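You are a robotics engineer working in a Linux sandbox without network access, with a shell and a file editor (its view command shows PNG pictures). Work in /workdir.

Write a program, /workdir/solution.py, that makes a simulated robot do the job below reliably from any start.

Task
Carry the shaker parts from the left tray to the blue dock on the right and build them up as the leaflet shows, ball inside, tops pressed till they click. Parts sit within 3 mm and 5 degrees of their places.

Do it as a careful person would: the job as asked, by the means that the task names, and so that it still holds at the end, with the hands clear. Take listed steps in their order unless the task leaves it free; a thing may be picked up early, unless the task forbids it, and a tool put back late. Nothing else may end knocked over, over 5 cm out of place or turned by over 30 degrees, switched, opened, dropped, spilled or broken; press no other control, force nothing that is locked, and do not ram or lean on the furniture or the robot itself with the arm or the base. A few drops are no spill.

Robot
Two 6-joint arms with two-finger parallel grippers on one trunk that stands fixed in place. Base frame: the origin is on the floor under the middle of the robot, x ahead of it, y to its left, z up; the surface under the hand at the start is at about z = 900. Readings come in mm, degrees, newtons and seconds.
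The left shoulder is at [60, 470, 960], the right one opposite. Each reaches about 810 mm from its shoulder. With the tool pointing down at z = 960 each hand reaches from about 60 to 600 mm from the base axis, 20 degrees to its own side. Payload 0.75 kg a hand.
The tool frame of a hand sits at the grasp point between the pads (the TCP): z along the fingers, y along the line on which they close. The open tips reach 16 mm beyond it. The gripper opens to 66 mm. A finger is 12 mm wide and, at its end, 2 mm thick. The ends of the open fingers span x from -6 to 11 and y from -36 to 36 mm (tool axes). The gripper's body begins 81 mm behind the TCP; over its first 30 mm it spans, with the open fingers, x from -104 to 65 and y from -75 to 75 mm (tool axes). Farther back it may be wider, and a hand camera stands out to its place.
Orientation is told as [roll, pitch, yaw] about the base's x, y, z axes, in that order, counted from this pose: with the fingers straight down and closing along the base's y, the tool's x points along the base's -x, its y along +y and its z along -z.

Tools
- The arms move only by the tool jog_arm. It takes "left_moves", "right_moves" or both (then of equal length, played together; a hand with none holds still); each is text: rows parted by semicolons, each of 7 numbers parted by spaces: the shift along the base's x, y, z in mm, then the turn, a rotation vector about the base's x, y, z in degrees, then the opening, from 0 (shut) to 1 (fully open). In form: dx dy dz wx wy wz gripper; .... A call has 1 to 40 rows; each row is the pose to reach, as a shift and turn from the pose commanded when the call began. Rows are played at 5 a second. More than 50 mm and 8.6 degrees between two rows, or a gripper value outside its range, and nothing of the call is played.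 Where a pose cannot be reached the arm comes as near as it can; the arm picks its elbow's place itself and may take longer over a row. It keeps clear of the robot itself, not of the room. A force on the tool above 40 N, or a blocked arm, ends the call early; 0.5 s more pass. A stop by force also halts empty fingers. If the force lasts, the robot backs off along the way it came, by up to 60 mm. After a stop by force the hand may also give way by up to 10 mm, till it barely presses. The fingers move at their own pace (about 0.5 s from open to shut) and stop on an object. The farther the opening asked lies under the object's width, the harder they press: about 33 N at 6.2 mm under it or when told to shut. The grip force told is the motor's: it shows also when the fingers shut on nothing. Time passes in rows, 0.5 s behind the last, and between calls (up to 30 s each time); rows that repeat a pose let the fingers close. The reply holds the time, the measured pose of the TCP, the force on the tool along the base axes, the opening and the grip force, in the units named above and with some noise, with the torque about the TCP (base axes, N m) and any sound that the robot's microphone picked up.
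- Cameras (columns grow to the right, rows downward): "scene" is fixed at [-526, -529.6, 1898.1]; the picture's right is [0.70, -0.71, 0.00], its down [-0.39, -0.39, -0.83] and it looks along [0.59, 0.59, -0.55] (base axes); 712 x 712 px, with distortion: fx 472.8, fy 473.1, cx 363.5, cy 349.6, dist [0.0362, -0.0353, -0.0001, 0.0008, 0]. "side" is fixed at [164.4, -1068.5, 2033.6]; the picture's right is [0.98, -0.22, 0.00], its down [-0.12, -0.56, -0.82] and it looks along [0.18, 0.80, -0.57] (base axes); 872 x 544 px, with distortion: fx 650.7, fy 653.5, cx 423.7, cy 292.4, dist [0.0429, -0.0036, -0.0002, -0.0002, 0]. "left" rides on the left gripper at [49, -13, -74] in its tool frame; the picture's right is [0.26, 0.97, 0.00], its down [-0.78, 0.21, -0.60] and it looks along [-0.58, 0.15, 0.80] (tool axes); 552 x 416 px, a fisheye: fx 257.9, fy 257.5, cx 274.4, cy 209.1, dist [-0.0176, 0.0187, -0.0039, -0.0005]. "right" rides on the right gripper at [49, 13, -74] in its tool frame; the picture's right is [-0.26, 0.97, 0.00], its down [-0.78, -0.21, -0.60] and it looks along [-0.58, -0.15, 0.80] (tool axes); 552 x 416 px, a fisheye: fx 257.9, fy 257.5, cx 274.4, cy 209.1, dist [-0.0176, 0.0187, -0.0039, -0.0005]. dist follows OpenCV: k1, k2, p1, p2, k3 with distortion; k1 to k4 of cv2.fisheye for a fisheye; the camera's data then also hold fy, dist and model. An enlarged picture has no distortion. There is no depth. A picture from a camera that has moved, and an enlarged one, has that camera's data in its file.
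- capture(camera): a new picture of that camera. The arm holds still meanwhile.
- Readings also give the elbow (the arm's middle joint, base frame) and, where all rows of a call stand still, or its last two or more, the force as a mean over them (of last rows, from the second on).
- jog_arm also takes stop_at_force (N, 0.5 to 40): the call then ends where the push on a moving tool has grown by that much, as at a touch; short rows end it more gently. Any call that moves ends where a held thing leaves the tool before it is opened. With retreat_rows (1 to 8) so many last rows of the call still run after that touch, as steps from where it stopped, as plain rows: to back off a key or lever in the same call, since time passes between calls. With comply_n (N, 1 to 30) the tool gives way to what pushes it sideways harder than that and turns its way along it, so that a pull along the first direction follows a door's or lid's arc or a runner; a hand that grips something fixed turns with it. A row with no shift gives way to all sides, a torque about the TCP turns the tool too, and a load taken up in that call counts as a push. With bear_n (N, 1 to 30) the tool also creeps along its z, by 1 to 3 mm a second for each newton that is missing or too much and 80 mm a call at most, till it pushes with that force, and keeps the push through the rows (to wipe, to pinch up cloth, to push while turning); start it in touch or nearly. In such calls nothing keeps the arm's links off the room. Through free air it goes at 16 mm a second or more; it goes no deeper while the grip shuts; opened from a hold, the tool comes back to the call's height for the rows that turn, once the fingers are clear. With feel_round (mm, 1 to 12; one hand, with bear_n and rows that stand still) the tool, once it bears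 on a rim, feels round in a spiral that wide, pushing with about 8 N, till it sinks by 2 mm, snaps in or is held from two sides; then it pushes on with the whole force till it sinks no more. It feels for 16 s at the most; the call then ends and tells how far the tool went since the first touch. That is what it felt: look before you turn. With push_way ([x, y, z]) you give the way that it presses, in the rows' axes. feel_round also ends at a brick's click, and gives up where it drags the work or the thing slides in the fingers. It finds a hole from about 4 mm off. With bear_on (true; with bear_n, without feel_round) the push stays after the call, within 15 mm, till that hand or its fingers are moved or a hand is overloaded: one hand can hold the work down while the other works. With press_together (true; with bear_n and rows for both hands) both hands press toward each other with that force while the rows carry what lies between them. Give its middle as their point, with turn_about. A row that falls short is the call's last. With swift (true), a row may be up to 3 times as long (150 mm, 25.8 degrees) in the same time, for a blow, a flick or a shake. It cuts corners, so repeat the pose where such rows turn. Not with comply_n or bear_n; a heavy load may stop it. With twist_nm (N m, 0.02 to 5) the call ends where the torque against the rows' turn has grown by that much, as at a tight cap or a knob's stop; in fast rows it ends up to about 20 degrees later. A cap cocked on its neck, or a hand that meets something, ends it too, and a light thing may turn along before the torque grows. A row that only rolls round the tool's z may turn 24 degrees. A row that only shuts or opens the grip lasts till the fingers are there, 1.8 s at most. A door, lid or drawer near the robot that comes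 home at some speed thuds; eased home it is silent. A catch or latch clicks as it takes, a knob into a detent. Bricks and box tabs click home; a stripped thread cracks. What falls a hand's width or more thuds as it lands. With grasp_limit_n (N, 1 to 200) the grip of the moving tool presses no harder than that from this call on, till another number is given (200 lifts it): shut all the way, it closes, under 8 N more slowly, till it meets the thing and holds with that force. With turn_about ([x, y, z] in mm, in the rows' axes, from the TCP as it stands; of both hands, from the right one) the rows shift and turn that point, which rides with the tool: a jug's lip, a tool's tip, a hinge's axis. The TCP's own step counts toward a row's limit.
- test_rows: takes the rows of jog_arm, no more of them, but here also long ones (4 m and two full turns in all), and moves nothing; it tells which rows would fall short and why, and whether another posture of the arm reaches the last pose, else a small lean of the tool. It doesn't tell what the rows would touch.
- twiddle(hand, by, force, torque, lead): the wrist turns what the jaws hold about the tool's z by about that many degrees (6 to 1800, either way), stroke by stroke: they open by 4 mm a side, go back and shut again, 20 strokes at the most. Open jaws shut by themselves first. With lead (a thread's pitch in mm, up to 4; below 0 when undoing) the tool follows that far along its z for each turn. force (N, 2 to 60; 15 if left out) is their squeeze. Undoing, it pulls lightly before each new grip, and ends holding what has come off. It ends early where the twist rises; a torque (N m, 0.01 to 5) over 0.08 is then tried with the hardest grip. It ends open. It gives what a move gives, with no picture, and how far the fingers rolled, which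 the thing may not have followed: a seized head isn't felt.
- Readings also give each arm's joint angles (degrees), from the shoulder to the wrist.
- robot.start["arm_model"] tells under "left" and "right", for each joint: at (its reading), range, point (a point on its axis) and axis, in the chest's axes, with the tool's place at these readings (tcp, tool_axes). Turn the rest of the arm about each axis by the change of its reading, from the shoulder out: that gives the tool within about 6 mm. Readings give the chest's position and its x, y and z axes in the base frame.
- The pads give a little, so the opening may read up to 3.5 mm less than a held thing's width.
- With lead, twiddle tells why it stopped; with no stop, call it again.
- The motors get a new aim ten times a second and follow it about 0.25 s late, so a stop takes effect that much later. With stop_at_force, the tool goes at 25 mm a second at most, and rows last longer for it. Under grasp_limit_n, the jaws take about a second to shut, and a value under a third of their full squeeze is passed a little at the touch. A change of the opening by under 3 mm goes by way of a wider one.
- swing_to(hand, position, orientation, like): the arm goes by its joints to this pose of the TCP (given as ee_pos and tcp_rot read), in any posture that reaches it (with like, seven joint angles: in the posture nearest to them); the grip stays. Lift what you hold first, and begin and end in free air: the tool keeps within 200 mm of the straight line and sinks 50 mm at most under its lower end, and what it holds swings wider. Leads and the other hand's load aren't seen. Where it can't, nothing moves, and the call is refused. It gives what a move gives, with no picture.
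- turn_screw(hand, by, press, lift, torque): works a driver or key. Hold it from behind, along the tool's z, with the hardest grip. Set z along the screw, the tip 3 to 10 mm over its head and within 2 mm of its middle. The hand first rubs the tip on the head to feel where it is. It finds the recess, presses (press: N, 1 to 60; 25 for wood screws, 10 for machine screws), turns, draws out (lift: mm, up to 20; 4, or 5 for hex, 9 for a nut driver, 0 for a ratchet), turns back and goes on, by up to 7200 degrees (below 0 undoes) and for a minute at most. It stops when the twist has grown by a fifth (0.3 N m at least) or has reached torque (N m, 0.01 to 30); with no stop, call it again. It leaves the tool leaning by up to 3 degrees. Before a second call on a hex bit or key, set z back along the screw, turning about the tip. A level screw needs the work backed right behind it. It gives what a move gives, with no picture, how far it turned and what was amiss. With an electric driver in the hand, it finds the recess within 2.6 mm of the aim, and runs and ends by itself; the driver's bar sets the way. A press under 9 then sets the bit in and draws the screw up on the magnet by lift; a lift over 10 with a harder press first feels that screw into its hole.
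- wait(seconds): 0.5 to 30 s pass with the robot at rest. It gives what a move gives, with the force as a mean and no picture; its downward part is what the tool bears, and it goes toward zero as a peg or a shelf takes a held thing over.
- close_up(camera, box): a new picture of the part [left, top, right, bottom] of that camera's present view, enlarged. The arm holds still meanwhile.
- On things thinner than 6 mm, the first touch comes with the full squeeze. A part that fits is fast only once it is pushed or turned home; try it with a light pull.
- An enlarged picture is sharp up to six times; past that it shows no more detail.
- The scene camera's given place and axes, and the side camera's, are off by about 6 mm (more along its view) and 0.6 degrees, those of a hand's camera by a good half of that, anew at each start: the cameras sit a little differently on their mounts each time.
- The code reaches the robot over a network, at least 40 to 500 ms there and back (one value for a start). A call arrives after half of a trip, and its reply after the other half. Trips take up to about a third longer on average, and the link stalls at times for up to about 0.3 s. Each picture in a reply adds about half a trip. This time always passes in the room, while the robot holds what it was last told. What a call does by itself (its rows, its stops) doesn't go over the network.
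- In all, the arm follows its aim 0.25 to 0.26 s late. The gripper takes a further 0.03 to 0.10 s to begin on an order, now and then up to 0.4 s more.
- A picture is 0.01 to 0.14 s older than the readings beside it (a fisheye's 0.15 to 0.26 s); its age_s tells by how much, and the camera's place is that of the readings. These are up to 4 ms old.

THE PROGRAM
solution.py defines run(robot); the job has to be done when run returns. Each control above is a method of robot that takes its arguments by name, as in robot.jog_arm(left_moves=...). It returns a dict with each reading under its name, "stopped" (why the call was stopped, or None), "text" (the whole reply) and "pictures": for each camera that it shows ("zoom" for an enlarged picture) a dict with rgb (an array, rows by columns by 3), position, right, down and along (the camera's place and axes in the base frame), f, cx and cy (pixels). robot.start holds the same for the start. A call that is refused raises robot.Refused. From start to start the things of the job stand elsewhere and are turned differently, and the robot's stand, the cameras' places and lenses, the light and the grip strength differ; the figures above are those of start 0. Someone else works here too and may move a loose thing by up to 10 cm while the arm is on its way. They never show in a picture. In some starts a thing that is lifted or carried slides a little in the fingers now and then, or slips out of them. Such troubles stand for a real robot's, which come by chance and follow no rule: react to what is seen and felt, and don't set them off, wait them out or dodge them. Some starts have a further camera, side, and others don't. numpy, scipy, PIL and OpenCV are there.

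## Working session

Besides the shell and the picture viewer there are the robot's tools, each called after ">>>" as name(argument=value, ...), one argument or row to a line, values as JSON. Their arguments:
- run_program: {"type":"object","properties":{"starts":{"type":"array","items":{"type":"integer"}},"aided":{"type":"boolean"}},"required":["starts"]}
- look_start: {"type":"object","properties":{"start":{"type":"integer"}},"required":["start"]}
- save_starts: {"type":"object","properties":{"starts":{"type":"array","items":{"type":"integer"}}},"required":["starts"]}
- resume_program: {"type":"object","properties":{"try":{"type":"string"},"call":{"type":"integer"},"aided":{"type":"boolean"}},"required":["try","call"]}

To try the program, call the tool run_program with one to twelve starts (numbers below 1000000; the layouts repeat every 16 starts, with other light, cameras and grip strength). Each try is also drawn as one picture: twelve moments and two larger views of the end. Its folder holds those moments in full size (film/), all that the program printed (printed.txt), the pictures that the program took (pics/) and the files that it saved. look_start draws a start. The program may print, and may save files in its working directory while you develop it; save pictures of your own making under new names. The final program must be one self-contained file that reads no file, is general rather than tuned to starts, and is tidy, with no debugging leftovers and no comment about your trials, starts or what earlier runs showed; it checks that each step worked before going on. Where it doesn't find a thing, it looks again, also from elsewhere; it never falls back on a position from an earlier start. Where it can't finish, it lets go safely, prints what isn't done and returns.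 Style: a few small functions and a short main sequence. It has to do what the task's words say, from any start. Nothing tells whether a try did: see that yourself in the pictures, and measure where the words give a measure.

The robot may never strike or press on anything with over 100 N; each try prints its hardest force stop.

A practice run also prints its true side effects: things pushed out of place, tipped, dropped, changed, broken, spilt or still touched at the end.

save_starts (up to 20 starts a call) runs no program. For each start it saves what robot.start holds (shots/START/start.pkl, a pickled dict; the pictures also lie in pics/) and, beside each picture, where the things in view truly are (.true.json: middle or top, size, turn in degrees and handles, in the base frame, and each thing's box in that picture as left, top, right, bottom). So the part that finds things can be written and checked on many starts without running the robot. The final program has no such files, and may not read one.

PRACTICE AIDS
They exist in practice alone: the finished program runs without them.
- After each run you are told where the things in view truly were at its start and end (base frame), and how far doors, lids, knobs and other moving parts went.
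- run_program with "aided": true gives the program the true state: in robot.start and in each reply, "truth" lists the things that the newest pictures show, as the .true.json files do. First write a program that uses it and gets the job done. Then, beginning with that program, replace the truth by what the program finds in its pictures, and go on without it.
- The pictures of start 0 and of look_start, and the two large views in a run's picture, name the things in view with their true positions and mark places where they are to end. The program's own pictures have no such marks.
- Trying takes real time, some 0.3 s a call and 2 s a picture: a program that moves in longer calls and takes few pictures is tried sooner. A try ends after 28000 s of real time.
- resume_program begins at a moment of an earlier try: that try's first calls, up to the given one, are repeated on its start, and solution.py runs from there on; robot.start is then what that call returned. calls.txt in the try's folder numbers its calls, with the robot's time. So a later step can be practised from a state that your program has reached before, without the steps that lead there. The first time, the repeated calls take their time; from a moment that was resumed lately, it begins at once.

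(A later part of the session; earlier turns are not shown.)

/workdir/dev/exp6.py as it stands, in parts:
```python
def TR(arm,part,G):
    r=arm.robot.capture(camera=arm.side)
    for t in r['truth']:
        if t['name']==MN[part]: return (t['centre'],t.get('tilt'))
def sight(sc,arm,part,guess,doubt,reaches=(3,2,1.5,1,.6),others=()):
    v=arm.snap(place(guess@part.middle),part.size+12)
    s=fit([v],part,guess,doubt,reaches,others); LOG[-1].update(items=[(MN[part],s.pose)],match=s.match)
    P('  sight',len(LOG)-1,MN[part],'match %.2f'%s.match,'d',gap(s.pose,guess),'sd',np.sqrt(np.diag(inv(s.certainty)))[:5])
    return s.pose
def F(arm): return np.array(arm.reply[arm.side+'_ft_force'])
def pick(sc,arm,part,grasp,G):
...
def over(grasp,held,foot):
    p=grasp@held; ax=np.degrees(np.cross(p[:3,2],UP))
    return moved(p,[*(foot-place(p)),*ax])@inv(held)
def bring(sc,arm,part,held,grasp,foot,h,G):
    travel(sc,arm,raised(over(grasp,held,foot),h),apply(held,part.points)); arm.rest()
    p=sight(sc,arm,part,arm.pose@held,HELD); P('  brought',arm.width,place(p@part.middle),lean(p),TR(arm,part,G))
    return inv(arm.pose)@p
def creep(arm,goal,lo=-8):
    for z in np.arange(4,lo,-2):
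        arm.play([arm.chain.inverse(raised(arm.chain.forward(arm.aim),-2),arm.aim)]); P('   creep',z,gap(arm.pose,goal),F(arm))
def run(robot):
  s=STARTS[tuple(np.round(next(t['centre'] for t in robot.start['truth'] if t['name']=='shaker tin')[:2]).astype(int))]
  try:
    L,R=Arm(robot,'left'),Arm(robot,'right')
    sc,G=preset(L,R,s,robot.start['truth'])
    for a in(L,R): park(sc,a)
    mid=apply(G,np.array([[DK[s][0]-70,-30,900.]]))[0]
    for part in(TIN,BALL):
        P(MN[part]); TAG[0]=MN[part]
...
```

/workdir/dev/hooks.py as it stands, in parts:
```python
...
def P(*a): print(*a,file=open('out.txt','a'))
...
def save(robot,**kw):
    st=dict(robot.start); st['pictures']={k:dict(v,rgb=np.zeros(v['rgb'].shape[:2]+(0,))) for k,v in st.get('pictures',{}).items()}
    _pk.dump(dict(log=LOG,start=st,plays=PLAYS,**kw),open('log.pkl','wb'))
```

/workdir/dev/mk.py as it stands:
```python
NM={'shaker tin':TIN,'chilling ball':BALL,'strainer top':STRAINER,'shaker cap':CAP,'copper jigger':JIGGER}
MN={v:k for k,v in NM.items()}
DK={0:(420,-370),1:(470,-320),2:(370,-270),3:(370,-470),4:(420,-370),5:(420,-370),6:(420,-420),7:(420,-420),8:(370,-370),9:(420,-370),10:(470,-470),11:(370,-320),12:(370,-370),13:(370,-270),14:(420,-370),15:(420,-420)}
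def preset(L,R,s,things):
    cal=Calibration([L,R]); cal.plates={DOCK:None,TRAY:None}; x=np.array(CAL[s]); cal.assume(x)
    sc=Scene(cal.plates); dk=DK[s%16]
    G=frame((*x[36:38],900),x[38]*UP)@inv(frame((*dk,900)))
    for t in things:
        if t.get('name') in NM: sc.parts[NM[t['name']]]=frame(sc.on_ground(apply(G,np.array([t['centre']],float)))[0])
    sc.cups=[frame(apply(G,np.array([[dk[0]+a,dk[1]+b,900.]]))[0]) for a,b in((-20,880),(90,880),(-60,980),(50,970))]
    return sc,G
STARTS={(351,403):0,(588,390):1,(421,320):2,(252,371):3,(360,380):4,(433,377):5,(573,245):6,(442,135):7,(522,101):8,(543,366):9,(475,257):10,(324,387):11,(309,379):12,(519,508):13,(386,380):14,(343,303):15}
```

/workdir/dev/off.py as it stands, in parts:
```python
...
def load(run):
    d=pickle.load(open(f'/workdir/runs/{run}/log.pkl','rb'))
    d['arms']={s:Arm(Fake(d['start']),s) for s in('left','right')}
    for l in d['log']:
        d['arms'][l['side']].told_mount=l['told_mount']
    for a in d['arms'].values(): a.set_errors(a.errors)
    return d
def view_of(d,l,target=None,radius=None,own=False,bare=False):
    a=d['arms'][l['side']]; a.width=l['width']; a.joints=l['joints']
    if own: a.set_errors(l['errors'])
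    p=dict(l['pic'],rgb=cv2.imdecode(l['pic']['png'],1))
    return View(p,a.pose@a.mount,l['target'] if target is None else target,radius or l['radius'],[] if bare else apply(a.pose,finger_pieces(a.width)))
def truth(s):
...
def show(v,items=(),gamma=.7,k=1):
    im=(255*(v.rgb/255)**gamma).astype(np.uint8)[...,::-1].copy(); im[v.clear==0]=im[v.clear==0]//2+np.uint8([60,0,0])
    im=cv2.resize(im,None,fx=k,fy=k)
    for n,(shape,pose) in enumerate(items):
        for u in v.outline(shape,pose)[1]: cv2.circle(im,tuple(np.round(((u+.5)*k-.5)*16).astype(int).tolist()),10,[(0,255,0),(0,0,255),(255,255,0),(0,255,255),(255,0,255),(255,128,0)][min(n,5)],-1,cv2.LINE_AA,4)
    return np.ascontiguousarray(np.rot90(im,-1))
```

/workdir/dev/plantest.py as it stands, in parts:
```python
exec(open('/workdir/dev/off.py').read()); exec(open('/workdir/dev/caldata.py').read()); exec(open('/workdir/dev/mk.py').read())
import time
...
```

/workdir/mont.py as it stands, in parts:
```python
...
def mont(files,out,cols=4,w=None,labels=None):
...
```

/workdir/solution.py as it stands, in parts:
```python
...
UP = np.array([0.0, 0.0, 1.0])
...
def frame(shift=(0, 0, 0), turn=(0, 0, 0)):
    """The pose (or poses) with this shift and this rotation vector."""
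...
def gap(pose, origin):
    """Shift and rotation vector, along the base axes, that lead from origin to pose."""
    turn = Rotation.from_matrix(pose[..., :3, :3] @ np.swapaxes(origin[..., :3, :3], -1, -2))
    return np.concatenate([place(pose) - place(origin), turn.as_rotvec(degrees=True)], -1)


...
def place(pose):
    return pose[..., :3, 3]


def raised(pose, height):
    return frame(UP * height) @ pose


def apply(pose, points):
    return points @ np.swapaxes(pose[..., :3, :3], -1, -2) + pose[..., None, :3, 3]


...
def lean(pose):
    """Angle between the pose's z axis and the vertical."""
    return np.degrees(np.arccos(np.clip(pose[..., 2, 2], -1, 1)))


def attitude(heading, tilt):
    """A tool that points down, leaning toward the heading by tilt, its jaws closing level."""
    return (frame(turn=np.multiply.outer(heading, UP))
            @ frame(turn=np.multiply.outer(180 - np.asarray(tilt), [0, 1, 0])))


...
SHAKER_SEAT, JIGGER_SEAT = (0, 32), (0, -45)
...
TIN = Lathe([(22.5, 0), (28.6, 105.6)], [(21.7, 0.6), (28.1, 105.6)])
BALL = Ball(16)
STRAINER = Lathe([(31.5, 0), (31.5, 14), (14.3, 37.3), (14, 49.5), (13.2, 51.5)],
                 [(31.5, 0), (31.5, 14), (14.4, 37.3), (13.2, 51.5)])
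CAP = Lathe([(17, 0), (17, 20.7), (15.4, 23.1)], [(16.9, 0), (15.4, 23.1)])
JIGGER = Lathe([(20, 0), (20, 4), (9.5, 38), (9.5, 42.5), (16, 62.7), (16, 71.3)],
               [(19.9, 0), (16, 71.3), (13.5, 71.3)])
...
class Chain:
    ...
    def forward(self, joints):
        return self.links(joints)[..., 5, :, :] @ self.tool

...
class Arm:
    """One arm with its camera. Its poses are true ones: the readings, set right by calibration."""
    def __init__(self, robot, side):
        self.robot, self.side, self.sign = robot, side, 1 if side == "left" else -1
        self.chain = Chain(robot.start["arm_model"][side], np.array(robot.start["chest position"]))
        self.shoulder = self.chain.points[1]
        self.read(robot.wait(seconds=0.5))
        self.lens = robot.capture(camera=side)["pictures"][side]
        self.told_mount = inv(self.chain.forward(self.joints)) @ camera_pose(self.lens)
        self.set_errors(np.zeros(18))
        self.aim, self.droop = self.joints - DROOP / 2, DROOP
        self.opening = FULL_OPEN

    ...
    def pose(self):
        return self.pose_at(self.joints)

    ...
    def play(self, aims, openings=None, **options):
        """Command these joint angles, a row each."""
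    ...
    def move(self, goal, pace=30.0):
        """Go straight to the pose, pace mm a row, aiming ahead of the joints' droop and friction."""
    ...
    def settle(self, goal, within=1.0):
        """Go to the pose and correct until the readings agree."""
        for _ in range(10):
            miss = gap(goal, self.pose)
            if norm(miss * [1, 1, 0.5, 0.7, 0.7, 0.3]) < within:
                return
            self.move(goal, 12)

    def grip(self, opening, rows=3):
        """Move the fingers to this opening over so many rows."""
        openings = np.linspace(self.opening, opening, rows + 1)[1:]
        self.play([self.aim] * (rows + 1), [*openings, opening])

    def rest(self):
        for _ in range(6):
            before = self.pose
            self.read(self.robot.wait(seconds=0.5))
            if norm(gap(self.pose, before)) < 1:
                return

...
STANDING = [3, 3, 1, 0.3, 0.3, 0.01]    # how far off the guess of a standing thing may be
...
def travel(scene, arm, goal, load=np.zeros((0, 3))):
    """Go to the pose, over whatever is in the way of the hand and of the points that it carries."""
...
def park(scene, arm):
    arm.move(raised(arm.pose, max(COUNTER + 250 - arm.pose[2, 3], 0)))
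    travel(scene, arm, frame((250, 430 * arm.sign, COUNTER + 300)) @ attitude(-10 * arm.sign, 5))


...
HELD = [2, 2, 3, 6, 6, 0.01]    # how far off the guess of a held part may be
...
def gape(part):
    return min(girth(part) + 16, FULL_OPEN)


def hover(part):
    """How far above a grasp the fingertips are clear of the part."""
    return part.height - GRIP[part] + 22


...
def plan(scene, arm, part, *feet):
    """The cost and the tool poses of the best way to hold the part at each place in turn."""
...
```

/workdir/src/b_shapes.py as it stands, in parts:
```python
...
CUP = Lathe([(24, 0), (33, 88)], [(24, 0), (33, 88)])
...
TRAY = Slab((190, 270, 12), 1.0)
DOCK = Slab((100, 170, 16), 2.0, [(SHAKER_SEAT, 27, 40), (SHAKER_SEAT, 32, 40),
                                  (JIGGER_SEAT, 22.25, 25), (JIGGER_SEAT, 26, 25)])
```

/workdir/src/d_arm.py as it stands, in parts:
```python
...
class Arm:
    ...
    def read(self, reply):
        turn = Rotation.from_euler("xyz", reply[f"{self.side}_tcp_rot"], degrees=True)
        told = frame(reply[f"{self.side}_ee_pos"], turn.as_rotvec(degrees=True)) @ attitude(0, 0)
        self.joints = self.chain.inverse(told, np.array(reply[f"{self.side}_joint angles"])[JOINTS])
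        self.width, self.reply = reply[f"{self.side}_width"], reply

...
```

```bash
cd /workdir && cat runs/013_start0/out.txt; grep -v creep runs/013_start5/out.txt | grep -E "sight|width|lifted|brought|^\(" | grep -v _width
cat > dev/sh.py <<'E'
exec(open('/workdir/dev/off.py').read()); exec(open('/workdir/dev/mk.py').read())
NM.update(dock=DOCK,cup=CUP,tray=TRAY)
d=load(sys.argv[1]); idx=eval(sys.argv[2]) if len(sys.argv)>2 else range(len(d['log']))
cols=int(sys.argv[3]) if len(sys.argv)>3 else 6
ims=[];lb=[]
for i in idx:
    if i>=len(d['log']): break
    l=d['log'][i]; ims.append(show(view_of(d,l,own=True),[(NM[n],p) for n,p in l.get('items',[])] if len(sys.argv)<5 else [],k=1 if cols>3 else 2)); lb.append(f"{i} {l['side'][0]} {l.get('match',0):.2f} {l['stack'][1]}")
os.system('rm -f /workdir/v/*.png'); mont(ims,'a.png',cols,1800//cols,lb)
E
cat mont.py; python dev/sh.py 013_start0 "range(0,18)"
```

```text
shaker tin
  sight 0 shaker tin match 0.76 d [-2.44  3.09  0.23  0.09  0.04 -0.  ] sd [0.26 0.23 0.39 0.17 0.15]
  sight 1 shaker tin match 0.79 d [-0.26  0.46  0.31  0.09  0.01  0.  ] sd [0.27 0.22 0.32 0.16 0.16]
  down [ 0.61  0.28  5.63 -0.18 -0.1  -0.27]
  at [ 0.5   0.43  0.96  0.16 -0.34  0.18]
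  sight 2 shaker tin match 0.69 d [-0.45  0.14  0.33 -0.04 -0.03 -0.  ] sd [0.28 0.21 0.19 0.15 0.15]
  width 53.7 57.2 32.7 [-0.83  0.58 -1.22  0.19  0.27  0.17]
  sight 3 shaker tin match 0.76 d [-0.04 -0.09  0.22 -0.5   0.3  -0.  ] sd [0.32 0.25 0.22 0.23 0.19]
  sight 4 shaker tin match 0.76 d [ 0.53  0.13  0.54  0.13 -0.3   0.  ] sd [0.27 0.24 0.18 0.22 0.2 ]
  lifted 53.7 [345.74 411.65 996.44] 0.8500403713528594 ([351.0, 403.0, 995.0], 1)
  sight 5 shaker tin match 0.84 d [ 0.22 -0.31 -0.65 -0.11 -0.06 -0.  ] sd [0.26 0.23 0.2  0.17 0.22]
  brought 53.7 [352.85 -25.31 977.7 ] 0.23783117347218785 ([350.0, -34.0, 978.0], 0)
   start [ 1.06 -0.92  8.45 -0.24 -0.15  0.09]
   creep 4 [ 0.74 -0.9   5.06 -0.15 -0.1   0.06] [ 3.9 -6.3  2.9]
   creep 2 [ 0.63 -0.87  1.97  0.03 -0.01  0.04] [ 3.7 -7.2  2.4]
   creep 0 [ 0.31 -0.85 -0.32  0.02 -0.01  0.1 ] [ 4.9 -7.4  3.3]
   creep -2 [ 0.39 -1.17 -0.54 -0.24 -0.17  0.07] [  6.4 -10.   10.8]
   creep -4 [ 0.37 -1.17 -0.56 -0.41 -0.27  0.04] [ 6.  -9.4 10. ]
   creep -6 [ 0.47 -1.38 -0.57 -0.49 -0.32  0.03] [ 4.8 -9.3 11. ]
  sight 6 shaker tin match 0.82 d [0.16 0.85 0.16 0.62 0.29 0.  ] sd [0.26 0.24 0.18 0.19 0.19]
  opened [ 0.56 -1.07 -1.08 -0.49 -0.31 -0.08] ([352.0, -34.0, 953.0], 0) clock: 67.2
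left_ee_pos: [347.3, -34.3, 996.6]
left_tcp_rot: [-3.3, -16.6, -59.8]
left_ft_force: [3.2, -5.6, 2.8]
left_mean force: [2.64, -4.56, 3.39]
left_ft_torque: [0.02, -0.06, -0.02]
left_width: 65.8
left_gripper_force: 0.0
left_joint angles: [59.1, 36.0, 0.0, 50.2, 3.6, 77.4, -1.5]
left_elbow: [173.7, 277.2, 1168.1]
right_ee_pos: [239.1, -440.1, 1202.8]
right_tcp_rot: [-2.1, -4.4, 6.6]
right_ft_force: [0.9, -0.3, 0.7]
right_mean force: [0.66, 0.27, 0.65]
right_ft_torque: [0.0, 0.01, 0.03]
right_width: 66.2
right_gripper_force: 0.1
right_joint angles: [12.3, -28.9, 0.0, 88.8, -2.8, 115.9, 4.4]
right_elbow: [-32.1, -488.9, 1251.6]
left joints allow a turn about the tool's z of: [170.0, -170.0]
chest position: [-0.3, 0.1, 960.0]
chest axes: [[1.0, 0.0, 0.0], [0.0, 1.0, 0.0], [0.0, 0.0, 1.0]]
  sight 7 shaker tin match 0.88 d [ 1.32 -1.21  0.82 -0.05 -0.19 -0.  ] sd [0.22 0.2  0.26 0.14 0.14]
([352.0, -34.0, 953.0], 0)
  sight 8 shaker tin match 0.71 d [ 1.14 -3.42  0.22  0.08  0.09 -0.  ] sd [0.46 0.24 0.41 0.16 0.24]
  sight 9 shaker tin match 0.86 d [-0.95 -0.27  0.03 -0.01  0.18  0.  ] sd [0.26 0.24 0.3  0.16 0.15]
  down [-1.27 -1.21  3.51 -0.03  0.25 -0.24]
  at [-0.18  0.41  0.26  0.26 -0.22 -0.  ]
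  sight 10 shaker tin match 0.80 d [-0.63 -0.09 -0.17  0.13 -0.12  0.  ] sd [0.2  0.21 0.17 0.14 0.14]
  width 53.4 57.2 33.2 [-0.28  0.13 -1.05  0.19 -0.16  0.09]
  sight 11 shaker tin match 0.81 d [ 0.26  0.17 -0.6  -0.01  0.02 -0.  ] sd [0.23 0.23 0.22 0.15 0.17]
  sight 12 shaker tin match 0.84 d [ 0.47 -0.58  0.24 -0.01 -0.02 -0.  ] sd [0.25 0.23 0.21 0.15 0.18]
  lifted 53.4 [354.2  -31.61 988.34] 0.5273566590253427 ([351.0, -36.0, 988.0], 1)
  sight 13 shaker tin match 0.83 d [-0.49  0.1   0.3  -0.03  0.1  -0.  ] sd [0.22 0.25 0.24 0.19 0.14]
  brought 53.4 [ 428.29 -332.3  1011.37] 0.31162751120726534 ([422.0, -339.0, 1011.0], 0)
   start [-0.18  1.26  8.65 -0.21 -0.48  0.12]
   creep 4 [-0.17  1.26  7.25 -0.21 -0.48  0.11] [ 0.3 -0.1  2.9]
   creep 2 [-0.26  1.37  4.44 -0.21 -0.48  0.09] [0.8 0.4 2.2]
   creep 0 [-0.06  1.26  3.24 -0.21 -0.48 -0.02] [0.2 0.2 1.8]
   creep -2 [-0.23  1.16  0.56 -0.13 -0.45  0.06] [ 0.5 -0.8  4.1]
   creep -4 [ 0.17  1.25  0.37 -0.09 -0.55  0.06] [-0.4 -0.4 13.3]
   creep -6 [ 0.28  1.14  0.42  0.03 -0.93  0.03] [ 2.  -0.9 15.2]
  sight 15 shaker tin match 0.80 d [-1.93 -1.28  0.02 -0.46  1.48 -0.  ] sd [0.3  0.27 0.23 0.2  0.17]
  opened [-0.21  1.25 -4.14 -0.1  -0.55  0.02] ([421.0, -338.0, 969.0], 0) clock: 130.3
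left_ee_pos: [247.0, 423.2, 1207.2]
left_tcp_rot: [-3.8, -8.0, -12.5]
left_ft_force: [0.5, 0.2, 0.6]
left_mean force: [0.57, -0.08, 0.25]
left_ft_torque: [0.0, 0.0, 0.0]
left_width: 65.8
left_gripper_force: 0.0
left_joint angles: [9.8, -28.9, 0.0, 88.2, 4.5, 112.9, -1.0]
left_elbow: [-31.8, 488.0, 1253.2]
right_ee_pos: [424.6, -340.0, 1003.9]
right_tcp_rot: [-2.9, -3.4, 19.1]
right_ft_force: [-0.3, -1.2, 0.6]
right_mean force: [0.27, -0.15, 3.43]
right_ft_torque: [0.04, -0.13, 0.03]
right_width: 66.3
right_gripper_force: 0.1
right_joint angles: [21.1, 4.0, 0.0, 96.1, -3.1, 76.7, 2.7]
right_elbow: [138.5, -440.8, 1252.2]
right joints allow a turn about the tool's z of: [170.0, -170.0]
chest position: [-0.3, 0.1, 960.0]
chest axes: [[1.0, 0.0, 0.0], [0.0, 1.0, 0.0], [0.0, 0.0, 1.0]]
  sight 16 shaker tin match 0.78 d [-0.51  0.43 -0.03  0.41  0.43  0.  ] sd [0.27 0.29 0.33 0.19 0.17]
([421.0, -338.0, 969.0], 0)
chilling ball
  sight 17 chilling ball match 0.88 d [-1.17  4.1   0.15 -0.   -0.   -0.  ] sd [0.23 0.17 0.55 0.3  0.3 ]
  sight 18 chilling ball match 0.89 d [-0.41 -0.06  0.37  0.   -0.   -0.  ] sd [0.25 0.16 0.5  0.3  0.3 ]
  down [-0.71  1.32  4.31 -0.17  0.    0.12]
  at [-0.62  0.02 -0.8   0.16  0.25  0.16]
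  sight 19 chilling ball match 0.76 d [-0.07 -0.27  0.7   0.   -0.   -0.  ] sd [0.27 0.21 0.47 0.3  0.3 ]
  width 30.5 31.95701142935922 31.7 [ 0.28 -0.19  0.28  0.11  0.04  0.14]
  sight 20 chilling ball match 0.89 d [ 0.01  0.    1.51 -0.01  0.03  0.  ] sd [1.3  1.29 0.4  4.61 4.62]
  sight 21 chilling ball match 0.92 d [ 0.17 -0.03  0.06  0.08  0.42  0.  ] sd [1.29 1.29 0.33 4.61 4.61]
  lifted 30.5 [449.73 412.87 956.03] 1.3804653667175244 ([454.0, 403.0, 954.0], 1)
  sight 22 chilling ball match 0.77 d [ 0.58 -0.25 -1.81  0.7   1.53  0.  ] sd [1.29 1.29 0.53 4.62 4.62]
  brought 30.5 [354.58 -25.6  929.42] 3.036714812676109 ([350.0, -33.0, 931.0], 1)
   start [-0.77  0.31  5.36  0.01  0.01  0.24]
   creep 4 [-0.49  0.21  4.45 -0.08 -0.04  0.22] [ 5.2 -8.1  0.8]
   creep 2 [-0.62  0.53  1.76  0.01  0.01  0.2 ] [ 4.4 -6.6  1.2]
   creep 0 [-0.94  0.73 -0.34 -0.    0.01  0.27] [ 3.2 -8.3  1.5]
   creep -2 [-0.56  0.32 -0.85 -0.17 -0.09  0.25] [ 4.9 -7.7  1.4]
   creep -4 [-0.58  0.12 -1.56 -0.26 -0.14  0.23] [ 3.6 -7.2  2.6]
   creep -6 [-0.5  -0.08 -2.17 -0.35 -0.19  0.21] [ 5.1 -8.5  8. ]
  sight 23 chilling ball match 0.78 d [ 0.24  0.18 -0.08 -0.46  0.6   0.  ] sd [1.29 1.29 0.43 4.62 4.62]
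  opened [-1.22  0.22 -2.91 -0.38 -0.08 -0.13] ([350.0, -32.0, 916.0], 2) clock: 199.7
left_ee_pos: [345.7, -34.1, 928.5]
left_tcp_rot: [-3.0, -13.6, -59.4]
left_ft_force: [1.5, -1.1, 0.4]
left_mean force: [2.04, -3.55, 1.95]
left_ft_torque: [-0.01, -0.08, -0.01]
left_width: 48.4
left_gripper_force: 0.1
left_joint angles: [59.4, 38.9, 0.0, 57.6, 3.2, 70.0, -1.1]
left_elbow: [178.8, 267.4, 1154.8]
right_ee_pos: [237.2, -438.4, 1202.3]
right_tcp_rot: [-2.1, -3.9, 7.0]
right_ft_force: [0.7, -0.5, 0.8]
right_mean force: [0.56, 0.2, 0.24]
right_ft_torque: [0.0, -0.04, 0.0]
right_width: 66.3
right_gripper_force: 0.1
right_joint angles: [12.8, -28.9, 0.0, 88.9, -2.7, 116.3, 4.6]
right_elbow: [-30.3, -491.8, 1250.2]
left joints allow a turn about the tool's z of: [170.0, -170.0]
chest position: [-0.3, 0.1, 960.0]
chest axes: [[1.0, 0.0, 0.0], [0.0, 1.0, 0.0], [0.0, 0.0, 1.0]]
  sight 24 chilling ball match 0.97 d [-1.22  0.43  0.08 -0.   -0.    0.  ] sd [0.19 0.19 0.39 0.3  0.3 ]
([350.0, -32.0, 916.0], 2)
  sight 25 chilling ball match 1.00 d [ 0.25 -2.77  0.28  0.    0.   -0.  ] sd [0.15 0.15 0.47 0.3  0.3 ]
  sight 26 chilling ball match 0.98 d [-0.28 -0.2   0.03  0.   -0.   -0.  ] sd [0.16 0.15 0.39 0.3  0.3 ]
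  down [-0.64 -0.56  4.23  0.07  0.02  0.08]
  at [-0.64 -0.22  0.03  0.05  0.16  0.06]
  sight 27 chilling ball match 0.82 d [ 0.04 -0.15  0.3   0.    0.   -0.  ] sd [0.17 0.17 0.36 0.3  0.3 ]
  width 30.1 31.95701142935922 31.1 [-1.04 -1.21 -1.74 -0.26  0.25  0.06]
  sight 28 chilling ball match 0.78 d [-0.52 -0.61  0.08  1.54 -1.3   0.  ] sd [1.29 1.29 0.43 4.61 4.61]
  sight 29 chilling ball match 0.89 d [ 0.36 -0.14  0.38  0.35  0.9   0.  ] sd [1.29 1.29 0.34 4.61 4.61]
  lifted 30.1 [351.65 -28.87 948.87] 1.252446707302619 ([348.0, -34.0, 949.0], 3)
  sight 30 chilling ball match 0.86 d [ 0.17 -0.18 -0.69  0.45  0.44 -0.  ] sd [1.29 1.3  0.45 4.62 4.61]
  brought 30.1 [ 429.04 -331.99 1067.69] 0.7082239992324666 ([421.0, -338.0, 1068.0], 4)
   start [ 0.18  1.15  8.35  0.12 -0.32  0.18]
  sight 32 chilling ball match 0.87 d [-0.19  0.36  1.13 -0.89 -0.45  0.  ] sd [1.29 1.29 0.35 4.61 4.6 ]
  opened [ 0.05  1.87  7.14  0.05 -0.39  0.27] ([421.0, -337.0, 936.0], 3) clock: 260.7
left_ee_pos: [244.8, 421.2, 1207.8]
left_tcp_rot: [-3.7, -8.1, -12.6]
left_ft_force: [1.6, -0.3, 0.4]
left_mean force: [1.01, -0.25, 0.51]
left_ft_torque: [-0.03, -0.01, 0.02]
left_width: 48.4
left_gripper_force: 0.0
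left_joint angles: [10.7, -29.2, 0.0, 88.2, 4.3, 112.9, -0.3]
left_elbow: [-34.0, 486.5, 1251.4]
right_ee_pos: [424.5, -341.8, 1030.5]
right_tcp_rot: [-3.8, 0.1, -41.2]
right_ft_force: [7.2, 3.5, 2.0]
right_mean force: [5.98, 2.01, 1.65]
right_ft_torque: [-0.08, 0.1, 0.02]
right_width: 35.6
right_gripper_force: 0.0
right_joint angles: [20.3, 7.6, 0.0, 86.2, -1.7, 89.6, 61.4]
right_elbow: [152.6, -436.3, 1249.5]
right joints allow a turn about the tool's z of: [110.0, -230.0]
chest position: [-0.3, 0.1, 960.0]
chest axes: [[1.0, 0.0, 0.0], [0.0, 1.0, 0.0], [0.0, 0.0, 1.0]]
  sight 33 shaker tin match 0.73 d [ 0.56  1.07  0.14  0.41 -0.12  0.  ] sd [0.36 0.42 0.41 0.26 0.23]
([421.0, -337.0, 936.0], 3)
  sight 0 shaker tin match 0.75 d [0.95 1.66 0.23 0.13 0.03 0.  ] sd [0.23 0.21 0.41 0.15 0.16]
  sight 1 shaker tin match 0.75 d [-0.    0.23  0.44  0.07  0.02  0.  ] sd [0.22 0.21 0.41 0.15 0.15]
  sight 2 shaker tin match 0.77 d [-0.32 -0.41  0.3   0.03 -0.02  0.  ] sd [0.22 0.2  0.23 0.15 0.14]
  width 53.4 57.2 25.9 [ 0.37 -0.32 -1.43 -0.18 -0.13 -0.02]
  sight 3 shaker tin match 0.80 d [-0.21 -0.01  0.68 -0.11  0.42 -0.  ] sd [0.24 0.25 0.2  0.24 0.16]
  sight 4 shaker tin match 0.78 d [ 0.53 -0.05 -0.04 -0.13 -0.12  0.  ] sd [0.26 0.24 0.2  0.22 0.16]
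  lifted 53.4 [432.85 381.67 995.52] 0.5131113778578095 ([434.0, 378.0, 993.0], 0)
  sight 5 shaker tin match 0.84 d [ 0.21 -0.29 -1.35 -0.09  0.42 -0.  ] sd [0.24 0.24 0.19 0.19 0.19]
  brought 53.4 [352.45 -28.92 970.45] 1.3257156337564093 ([348.0, -33.0, 969.0], 1)
  sight 6 shaker tin match 0.86 d [-0.09  0.61 -0.31  0.66  0.29  0.  ] sd [0.25 0.26 0.2  0.19 0.19]
  sight 7 shaker tin match 0.71 d [-0.37 -0.03  0.4   0.01  0.06 -0.  ] sd [0.22 0.23 0.53 0.15 0.15]
([347.0, -31.0, 953.0], 0)
  sight 8 shaker tin match 0.84 d [-2.78 -1.17  0.12  0.04  0.02  0.  ] sd [0.25 0.24 0.31 0.17 0.16]
  sight 9 shaker tin match 0.80 d [-0.03 -0.11  0.32  0.01  0.03 -0.  ] sd [0.24 0.23 0.29 0.16 0.15]
  sight 10 shaker tin match 0.88 d [ 0.04 -0.24 -0.12  0.05  0.01 -0.  ] sd [0.22 0.22 0.15 0.15 0.15]
  width 53.3 57.2 26.0 [-1.18 -0.44 -2.74 -0.4   0.4   0.04]
  sight 11 shaker tin match 0.73 d [-1.52 -1.03  0.05 -0.18  0.34  0.  ] sd [0.29 0.23 0.26 0.17 0.21]
  sight 12 shaker tin match 0.77 d [-0.28 -0.4  -0.12 -0.03  0.28  0.  ] sd [0.3  0.24 0.2  0.18 0.22]
  lifted 53.3 [ 346.49  -30.93 1000.03] 0.529371353568627 ([345.0, -33.0, 1000.0], 1)
  sight 13 shaker tin match 0.70 d [-0.17 -0.12  0.13 -0.03  0.09 -0.  ] sd [0.24 0.3  0.21 0.24 0.18]
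  brought 53.3 [ 424.81 -334.67 1012.96] 0.34683214392994266 ([422.0, -337.0, 1012.0], 1)
  sight 15 shaker tin match 0.86 d [-1.8  -0.27  0.09 -0.26  0.94  0.  ] sd [0.25 0.26 0.25 0.19 0.16]
  sight 16 shaker tin match 0.75 d [ 0.2  -0.29  1.22 -0.36  0.34 -0.  ] sd [0.28 0.32 0.34 0.2  0.18]
([421.0, -338.0, 969.0], 0)
  sight 17 chilling ball match 0.93 d [ 2.39  1.44  0.79 -0.    0.   -0.  ] sd [0.26 0.14 0.61 0.3  0.3 ]
  sight 18 chilling ball match 0.93 d [-0.07 -0.01  0.75  0.   -0.   -0.  ] sd [0.25 0.13 0.46 0.3  0.3 ]
  sight 19 chilling ball match 0.74 d [-0.05  0.22 -0.32 -0.   -0.    0.  ] sd [0.27 0.14 0.44 0.3  0.3 ]
  width 30.4 31.95701142935922 24.8 [-0.73  0.31 -3.36  0.09  0.11 -0.15]
  sight 20 chilling ball match 0.63 d [ 0.31  0.18 -0.84 -0.45  0.81 -0.  ] sd [1.31 1.29 0.69 4.61 4.64]
  sight 21 chilling ball match 0.70 d [ 0.17 -0.03 -0.61  0.07  0.46  0.  ] sd [1.31 1.29 0.65 4.61 4.64]
  lifted 30.4 [558.37 347.94 946.67] 2.0480927751870235 ([557.0, 343.0, 946.0], 1)
  sight 22 chilling ball match 0.74 d [ 0.34 -0.03 -0.61  0.07  0.86 -0.  ] sd [1.29 1.29 0.48 4.62 4.61]
  brought 30.4 [351.98 -27.43 945.98] 0.8392768568746922 ([346.0, -29.0, 946.0], 1)
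  sight 23 chilling ball match 0.81 d [ 0.37 -0.06 -0.4   0.16  0.92  0.  ] sd [1.29 1.29 0.44 4.62 4.61]
  sight 24 chilling ball match 0.52 d [-0.13 -0.12 -0.02  0.   -0.    0.  ] sd [0.28 0.24 0.59 0.3  0.3 ]
([346.0, -32.0, 916.0], 5)
  sight 25 chilling ball match 0.54 d [-2.03 -1.98  0.13  0.   -0.   -0.  ] sd [0.21 0.25 0.73 0.3  0.3 ]
  sight 26 chilling ball match 0.99 d [-1.77 -0.29  0.1   0.   -0.   -0.  ] sd [0.15 0.16 0.43 0.3  0.3 ]
  sight 27 chilling ball match 0.79 d [-0.29 -0.25  0.04  0.   -0.   -0.  ] sd [0.16 0.17 0.36 0.3  0.3 ]
  width 30.2 31.95701142935922 25.0 [-0.63 -0.63  0.06 -0.08  0.14 -0.05]
  sight 28 chilling ball match 0.84 d [-0.04  0.    0.05 -0.   -0.11 -0.  ] sd [1.29 1.29 0.4  4.61 4.61]
  sight 29 chilling ball match 0.92 d [ 0.48  0.06  0.03 -0.15  1.21 -0.  ] sd [1.29 1.29 0.36 4.61 4.61]
  lifted 30.2 [348.52 -30.57 948.58] 1.4922541402650609 ([346.0, -33.0, 948.0], 5)
  sight 30 chilling ball match 0.79 d [ 0.51  0.48 -1.62 -1.24  1.35 -0.  ] sd [1.29 1.29 0.44 4.61 4.61]
  brought 30.2 [ 427.47 -334.22 1055.55] 2.543177033440913 ([423.0, -338.0, 1057.0], 4)
  sight 32 chilling ball match 0.96 d [-0.61 -0.8   1.75  1.95 -1.48  0.  ] sd [1.29 1.29 0.37 4.61 4.61]
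  sight 33 shaker tin match 0.71 d [-0.25 -0.47 -0.52 -0.19 -0.12 -0.  ] sd [0.3  0.37 0.42 0.23 0.2 ]
([420.0, -338.0, 936.0], 2)
import sys,cv2,numpy as np
def mont(files,out,cols=4,w=None,labels=None):
    ims=[cv2.imread(f) if isinstance(f,str) else f for f in files]
    w=w or ims[0].shape[1]
    h=max(int(i.shape[0]*w/i.shape[1]) for i in ims)
    rows=(len(ims)+cols-1)//cols
    M=np.zeros((rows*h,cols*w,3),np.uint8)
    for k,i in enumerate(ims):
        hh=int(i.shape[0]*w/i.shape[1])
        i=cv2.resize(i,(w,hh),interpolation=cv2.INTER_AREA)
        lab=labels[k] if labels else (files[k][-28:] if isinstance(files[k],str) else str(k))
        cv2.putText(i,str(lab),(3,14),0,0.45,(0,255,255),1)
        M[k//cols*h:k//cols*h+hh,k%cols*w:k%cols*w+w]=i
    cv2.imwrite(out,M)
if __name__=='__main__':
    mont(sys.argv[4:],sys.argv[1],int(sys.argv[2]),int(sys.argv[3]))
```

```bash
cd /workdir && rm -f a.png && sed -i "s#mont(ims,'a.png'#mont(ims,'/workdir/v/a.png'#" dev/sh.py && python dev/sh.py 013_start5 "[1,2,4,7,9,13,14,15,16,18,20,21,24,25,26,30,31,33]"
```

```text
(no output)
```

View /workdir/v/a.png

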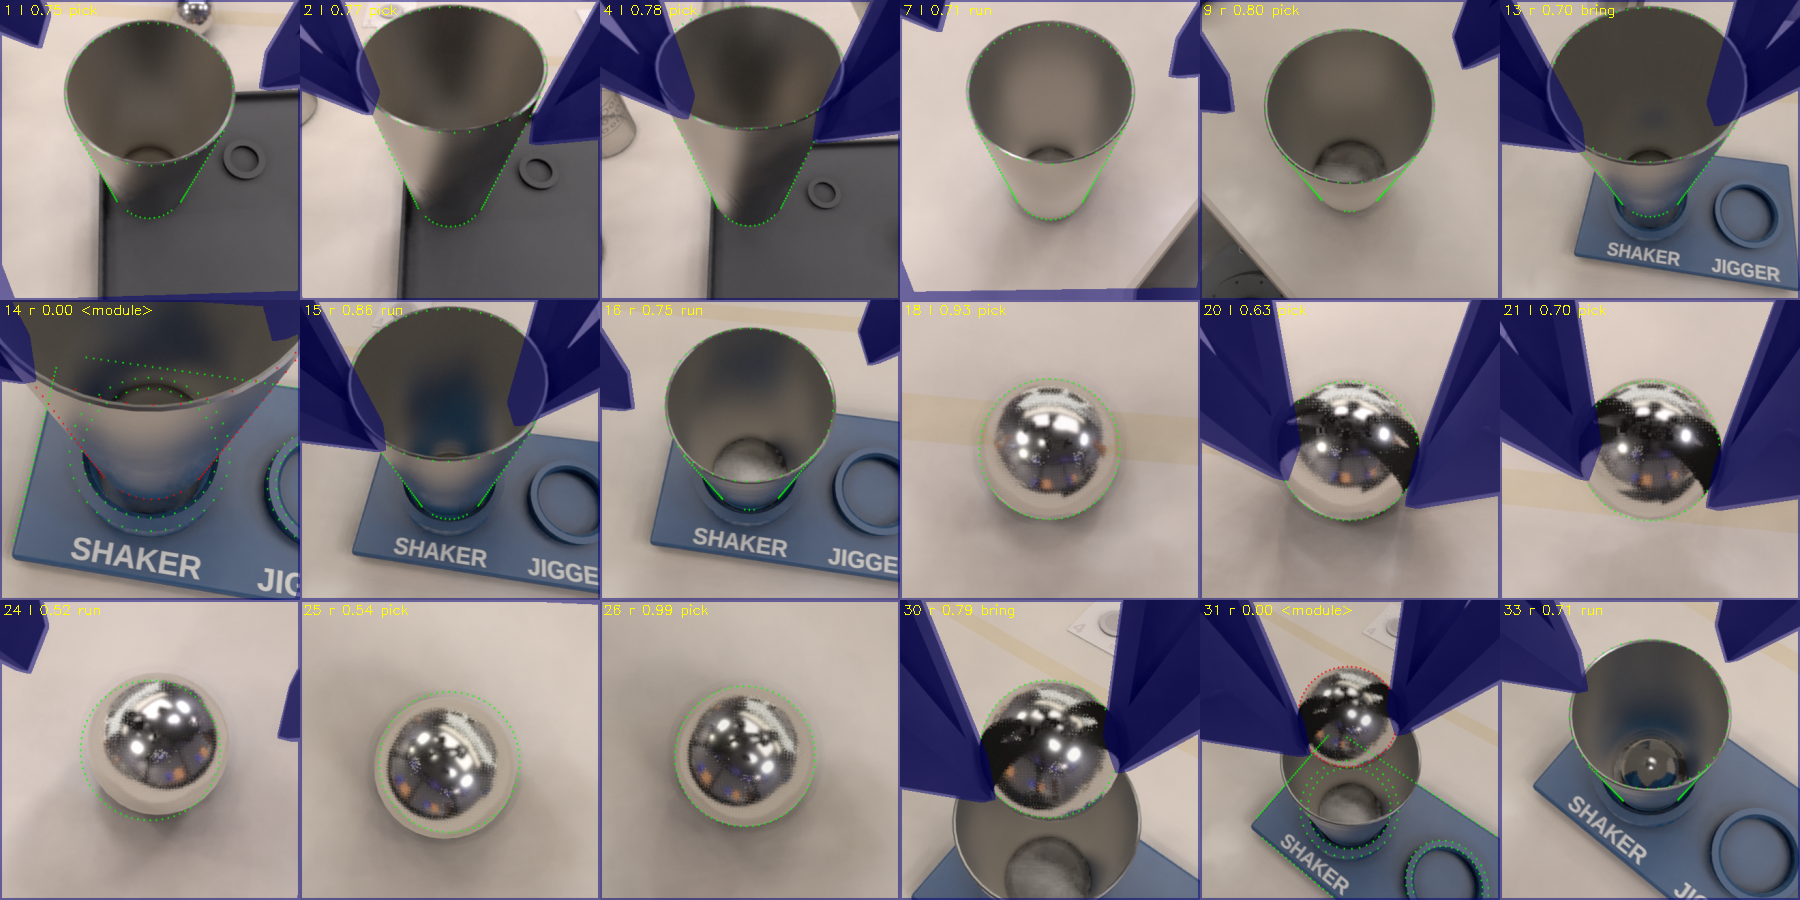

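```bash
cd /workdir && python - <<'E'
import pickle
d=pickle.load(open('runs/013_start0/log.pkl','rb'))
open('dev/caldata.py','a').write('MODEL='+repr(d['start']['arm_model'])+'\n')
exec(open('dev/off.py').read())
open('dev/caldata.py','a').write('THINGS='+repr({s:[dict(name=k,centre=v['centre']) for k,v in truth(s).items() if k in('shaker tin','chilling ball','strainer top','shaker cap','copper jigger')] for s in range(16)})+'\n')
E
tail -3 runs/013_start0/calls.txt | cut -c1-200
python - <<'E'
s=open('/workdir/dev/exp6.py').read()
s=s[:s.index('def run(robot)')]
open('/workdir/dev/explib.py','w').write(s)
E
cat > dev/exp7.py <<'E'
def extra(arm): return [l for l in arm.reply['text'].split('\n') if not l.startswith(('left','right','chest','clock'))]+[k for k in arm.reply if not k.startswith(('left','right','chest','clock','text','stopped','truth','pict'))]
def sync(arm):
    p=arm.chain.forward(arm.aim); q=arm.joints
    arm.read(arm.robot.swing_to(hand=arm.side,position=place(p).tolist(),orientation=Rotation.from_matrix((p@inv(attitude(0,0)))[:3,:3]).as_euler('xyz',degrees=True).tolist()))
    P('sync',q-arm.aim,arm.joints-arm.aim,extra(arm))
def run(robot):
  s=START; robot.start.setdefault('arm_model',MODEL)
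  try:
    L,R=Arm(robot,'left'),Arm(robot,'right')
    sc,G=preset(L,R,s,THINGS[s%16]); del sc.parts[BALL]
    sync(L); sync(R)
    sc.parts[TIN]=sc.plates[DOCK]@frame((*SHAKER_SEAT,16))
    mid=apply(G,np.array([[DK[s][0]-70,-30,900.]]))[0]
    for part,base,h in((STRAINER,TIN,94),(CAP,STRAINER,38),(JIGGER,None,0)):
        P(MN[part]); TAG[0]=MN[part]
        c,(a,b)=plan(sc,L,part,place(sc.parts[part]),mid)
        held=pick(sc,L,part,a,G)
        held=bring(sc,L,part,held,b,mid,30,G); goal=over(b,held,mid)
        L.settle(raised(goal,10),2); L.move(raised(goal,-3),2); P('   down',gap(L.pose,goal))
        L.grip(gape(part),6); P('  opened',gap(L.pose,goal),TR(L,part,G),extra(L))
        L.move(raised(goal,hover(part)),10); sc.parts[part]=sight(sc,L,part,frame(mid),STANDING); P(TR(L,part,G))
        park(sc,L)
        tgt=place(sc.parts[base]@frame(UP*h)) if base else place(sc.plates[DOCK]@frame((*JIGGER_SEAT,16)))
        c,(a,b)=plan(sc,R,part,place(sc.parts[part]),tgt)
        if base:
            R.grip(66,1); travel(sc,R,raised(b,25)); R.settle(raised(b,22),2); sc.parts[base]=sight(sc,R,base,sc.parts[base],[2,2,1,1,1,.01]); tgt=place(sc.parts[base]@frame(UP*h))
        held=pick(sc,R,part,a,G)
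        held=bring(sc,R,part,held,b,tgt,45,G); goal=over(b,held,tgt)
        R.settle(raised(goal,22),.7)
        p=sight(sc,R,part,R.pose@held,HELD)
        if base: sight(sc,R,base,sc.parts[base],[2,2,1,1,1,.01],others=[(part,p)])
        P('   start',gap(R.pose,goal)); creep(R,goal,-26)
        p=sight(sc,R,part,R.pose@held,HELD); P(TR(R,part,G),extra(R))
        if base:
          for n in(4,8,12,16,20,25,30):
            R.play([R.aim]*10,bear_n=n,push_way=[0,0,-1]); P('  bear',n,gap(R.pose,goal),F(R),R.width,extra(R),TR(R,part,G))
            if 'click' in R.reply['text']: break
          p=sight(sc,R,part,R.pose@held,HELD)
          R.rest(); P('  rest',gap(R.pose,goal),F(R))
        R.grip(gape(part),6); P('  opened',gap(R.pose,goal),TR(R,part,G),extra(R))
        R.move(raised(goal,hover(part)+10),10); P('  up',gap(R.pose,goal)); sync(R)
        sc.parts[part]=sight(sc,R,part,p,HELD); P(TR(R,part,G),place(sc.parts[part]),lean(sc.parts[part]))
        park(sc,R)
  finally: save(robot)
E
(cat src/*.py dev/hooks.py dev/caldata.py dev/mk.py dev/explib.py dev/exp7.py; echo START=0) > solution.py && python -c "import solution"
```

```text
169 264.7 s capture
170 266.9 s jog_arm
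171 270.0 s jog_arm
```

>>> resume_program(
  try="013_start0",
  call=171,
  aided=true,
)

```text
start 0: the program crashed; ended at 428 s after 106 calls; force stops 0; side effects: none; picture: runs/014_start0/film.png
truly, at the start (base frame, mm): shaker tin middle [351.0, 403.0, 957.0], turned -86.0 degrees; chilling ball middle [452.0, 402.0, 920.0], turned -67.0 degrees; copper jigger middle [394.0, 336.0, 939.0], turned 103.0 degrees; strainer top middle [365.0, 209.0, 930.0], turned -6.0 degrees; shaker cap middle [574.0, 373.0, 911.0], turned 25.0 degrees; drying tray middle [402.0, 311.0, 906.0], turned -86.0 degrees; plastic cup middle [400.0, 510.0, 944.0], turned -90.0 degrees; shaker dock middle [420.0, -370.0, 920.0], turned -90.0 degrees; plastic cup middle [510.0, 510.0, 944.0], turned 10.0 degrees; plastic cup middle [360.0, 610.0, 944.0], turned 60.0 degrees; plastic cup middle [470.0, 600.0, 944.0], turned -40.0 degrees; lane two send button middle [621.0, 202.0, 902.0], slid to -0.0 (shut 0.0, open 2.0); lane one send button middle [650.0, 437.0, 902.0], slid to -0.0 (shut 0.0, open 2.0); lane five send button middle [629.0, -494.0, 902.0], slid to -0.0 (shut 0.0, open 2.0); sponge middle [370.0, -810.0, 916.0]; jigger middle [600.0, 630.0, 944.0], turned -90.0 degrees
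truly, at the end (base frame, mm): shaker tin middle [419.0, -338.0, 969.0], turned -169.0 degrees; chilling ball middle [415.0, -339.0, 936.0], turned 127.0 degrees; copper jigger middle [394.0, 336.0, 939.0], turned 103.0 degrees; strainer top middle [419.0, -338.0, 1039.0], turned -60.0 degrees; shaker cap middle [574.0, 373.0, 911.0], turned 25.0 degrees; shaker dock middle [420.0, -370.0, 920.0], turned -90.0 degrees; lane four send button middle [611.0, -261.0, 902.0], slid to -0.0 (shut 0.0, open 2.0); lane five send button middle [629.0, -494.0, 902.0], slid to -0.0 (shut 0.0, open 2.0); plastic cup middle [400.0, 510.0, 944.0], turned -90.0 degrees; plastic cup middle [360.0, 610.0, 944.0], turned 60.0 degrees; drying tray middle [402.0, 311.0, 906.0], turned -86.0 degrees; leaflet middle [739.0, -137.0, 1033.0], turned -93.0 degrees; plastic cup middle [510.0, 510.0, 944.0], turned 10.0 degrees; plastic cup middle [470.0, 600.0, 944.0], turned -40.0 degrees; lane three send button middle [607.0, -30.0, 902.0], slid to -0.0 (shut 0.0, open 2.0); tall glass middle [400.0, 740.0, 975.0], turned -90.0 degrees
truly, parts that move: lane two send button slides from 0 (shut) to 2 (open) mm: -0 at the start, -0 to -0 on the way, -0 at the end; lane one send button slides from 0 (shut) to 2 (open) mm: -0 at the start, -0 to -0 on the way, -0 at the end; lane five send button slides from 0 (shut) to 2 (open) mm: -0 at the start, -0 to -0 on the way, -0 at the end; lane three send button slides from 0 (shut) to 2 (open) mm: -0 at the start, -0 to -0 on the way, -0 at the end; lane four send button slides from 0 (shut) to 2 (open) mm: -0 at the start, -0 to -0 on the way, -0 at the end
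Traceback (most recent call last):
  File "solution.py", line 945, in run
    R.move(raised(goal,hover(part)+10),10); P('  up',gap(R.pose,goal)); sync(R)
    ~~~~~~^^^^^^^^^^^^^^^^^^^^^^^^^^^^^^^^
  File "solution.py", line 566, in move
    self.play(aims[first:first + 40])
    ~~~~~~~~~^^^^^^^^^^^^^^^^^^^^^^^^
  File "solution.py", line 845, in _pl
    try: return _play(self,*a,**k)
                ~~~~~^^^^^^^^^^^^^
  File "solution.py", line 548, in play
    raise Trouble(f"the {self.side} arm was stopped: {self.reply['stopped']}")
<run_path>.Trouble: the right arm was stopped: stopped in row 6 (right hand): the held thing left the tool; the commanded pose is now the measured one
```

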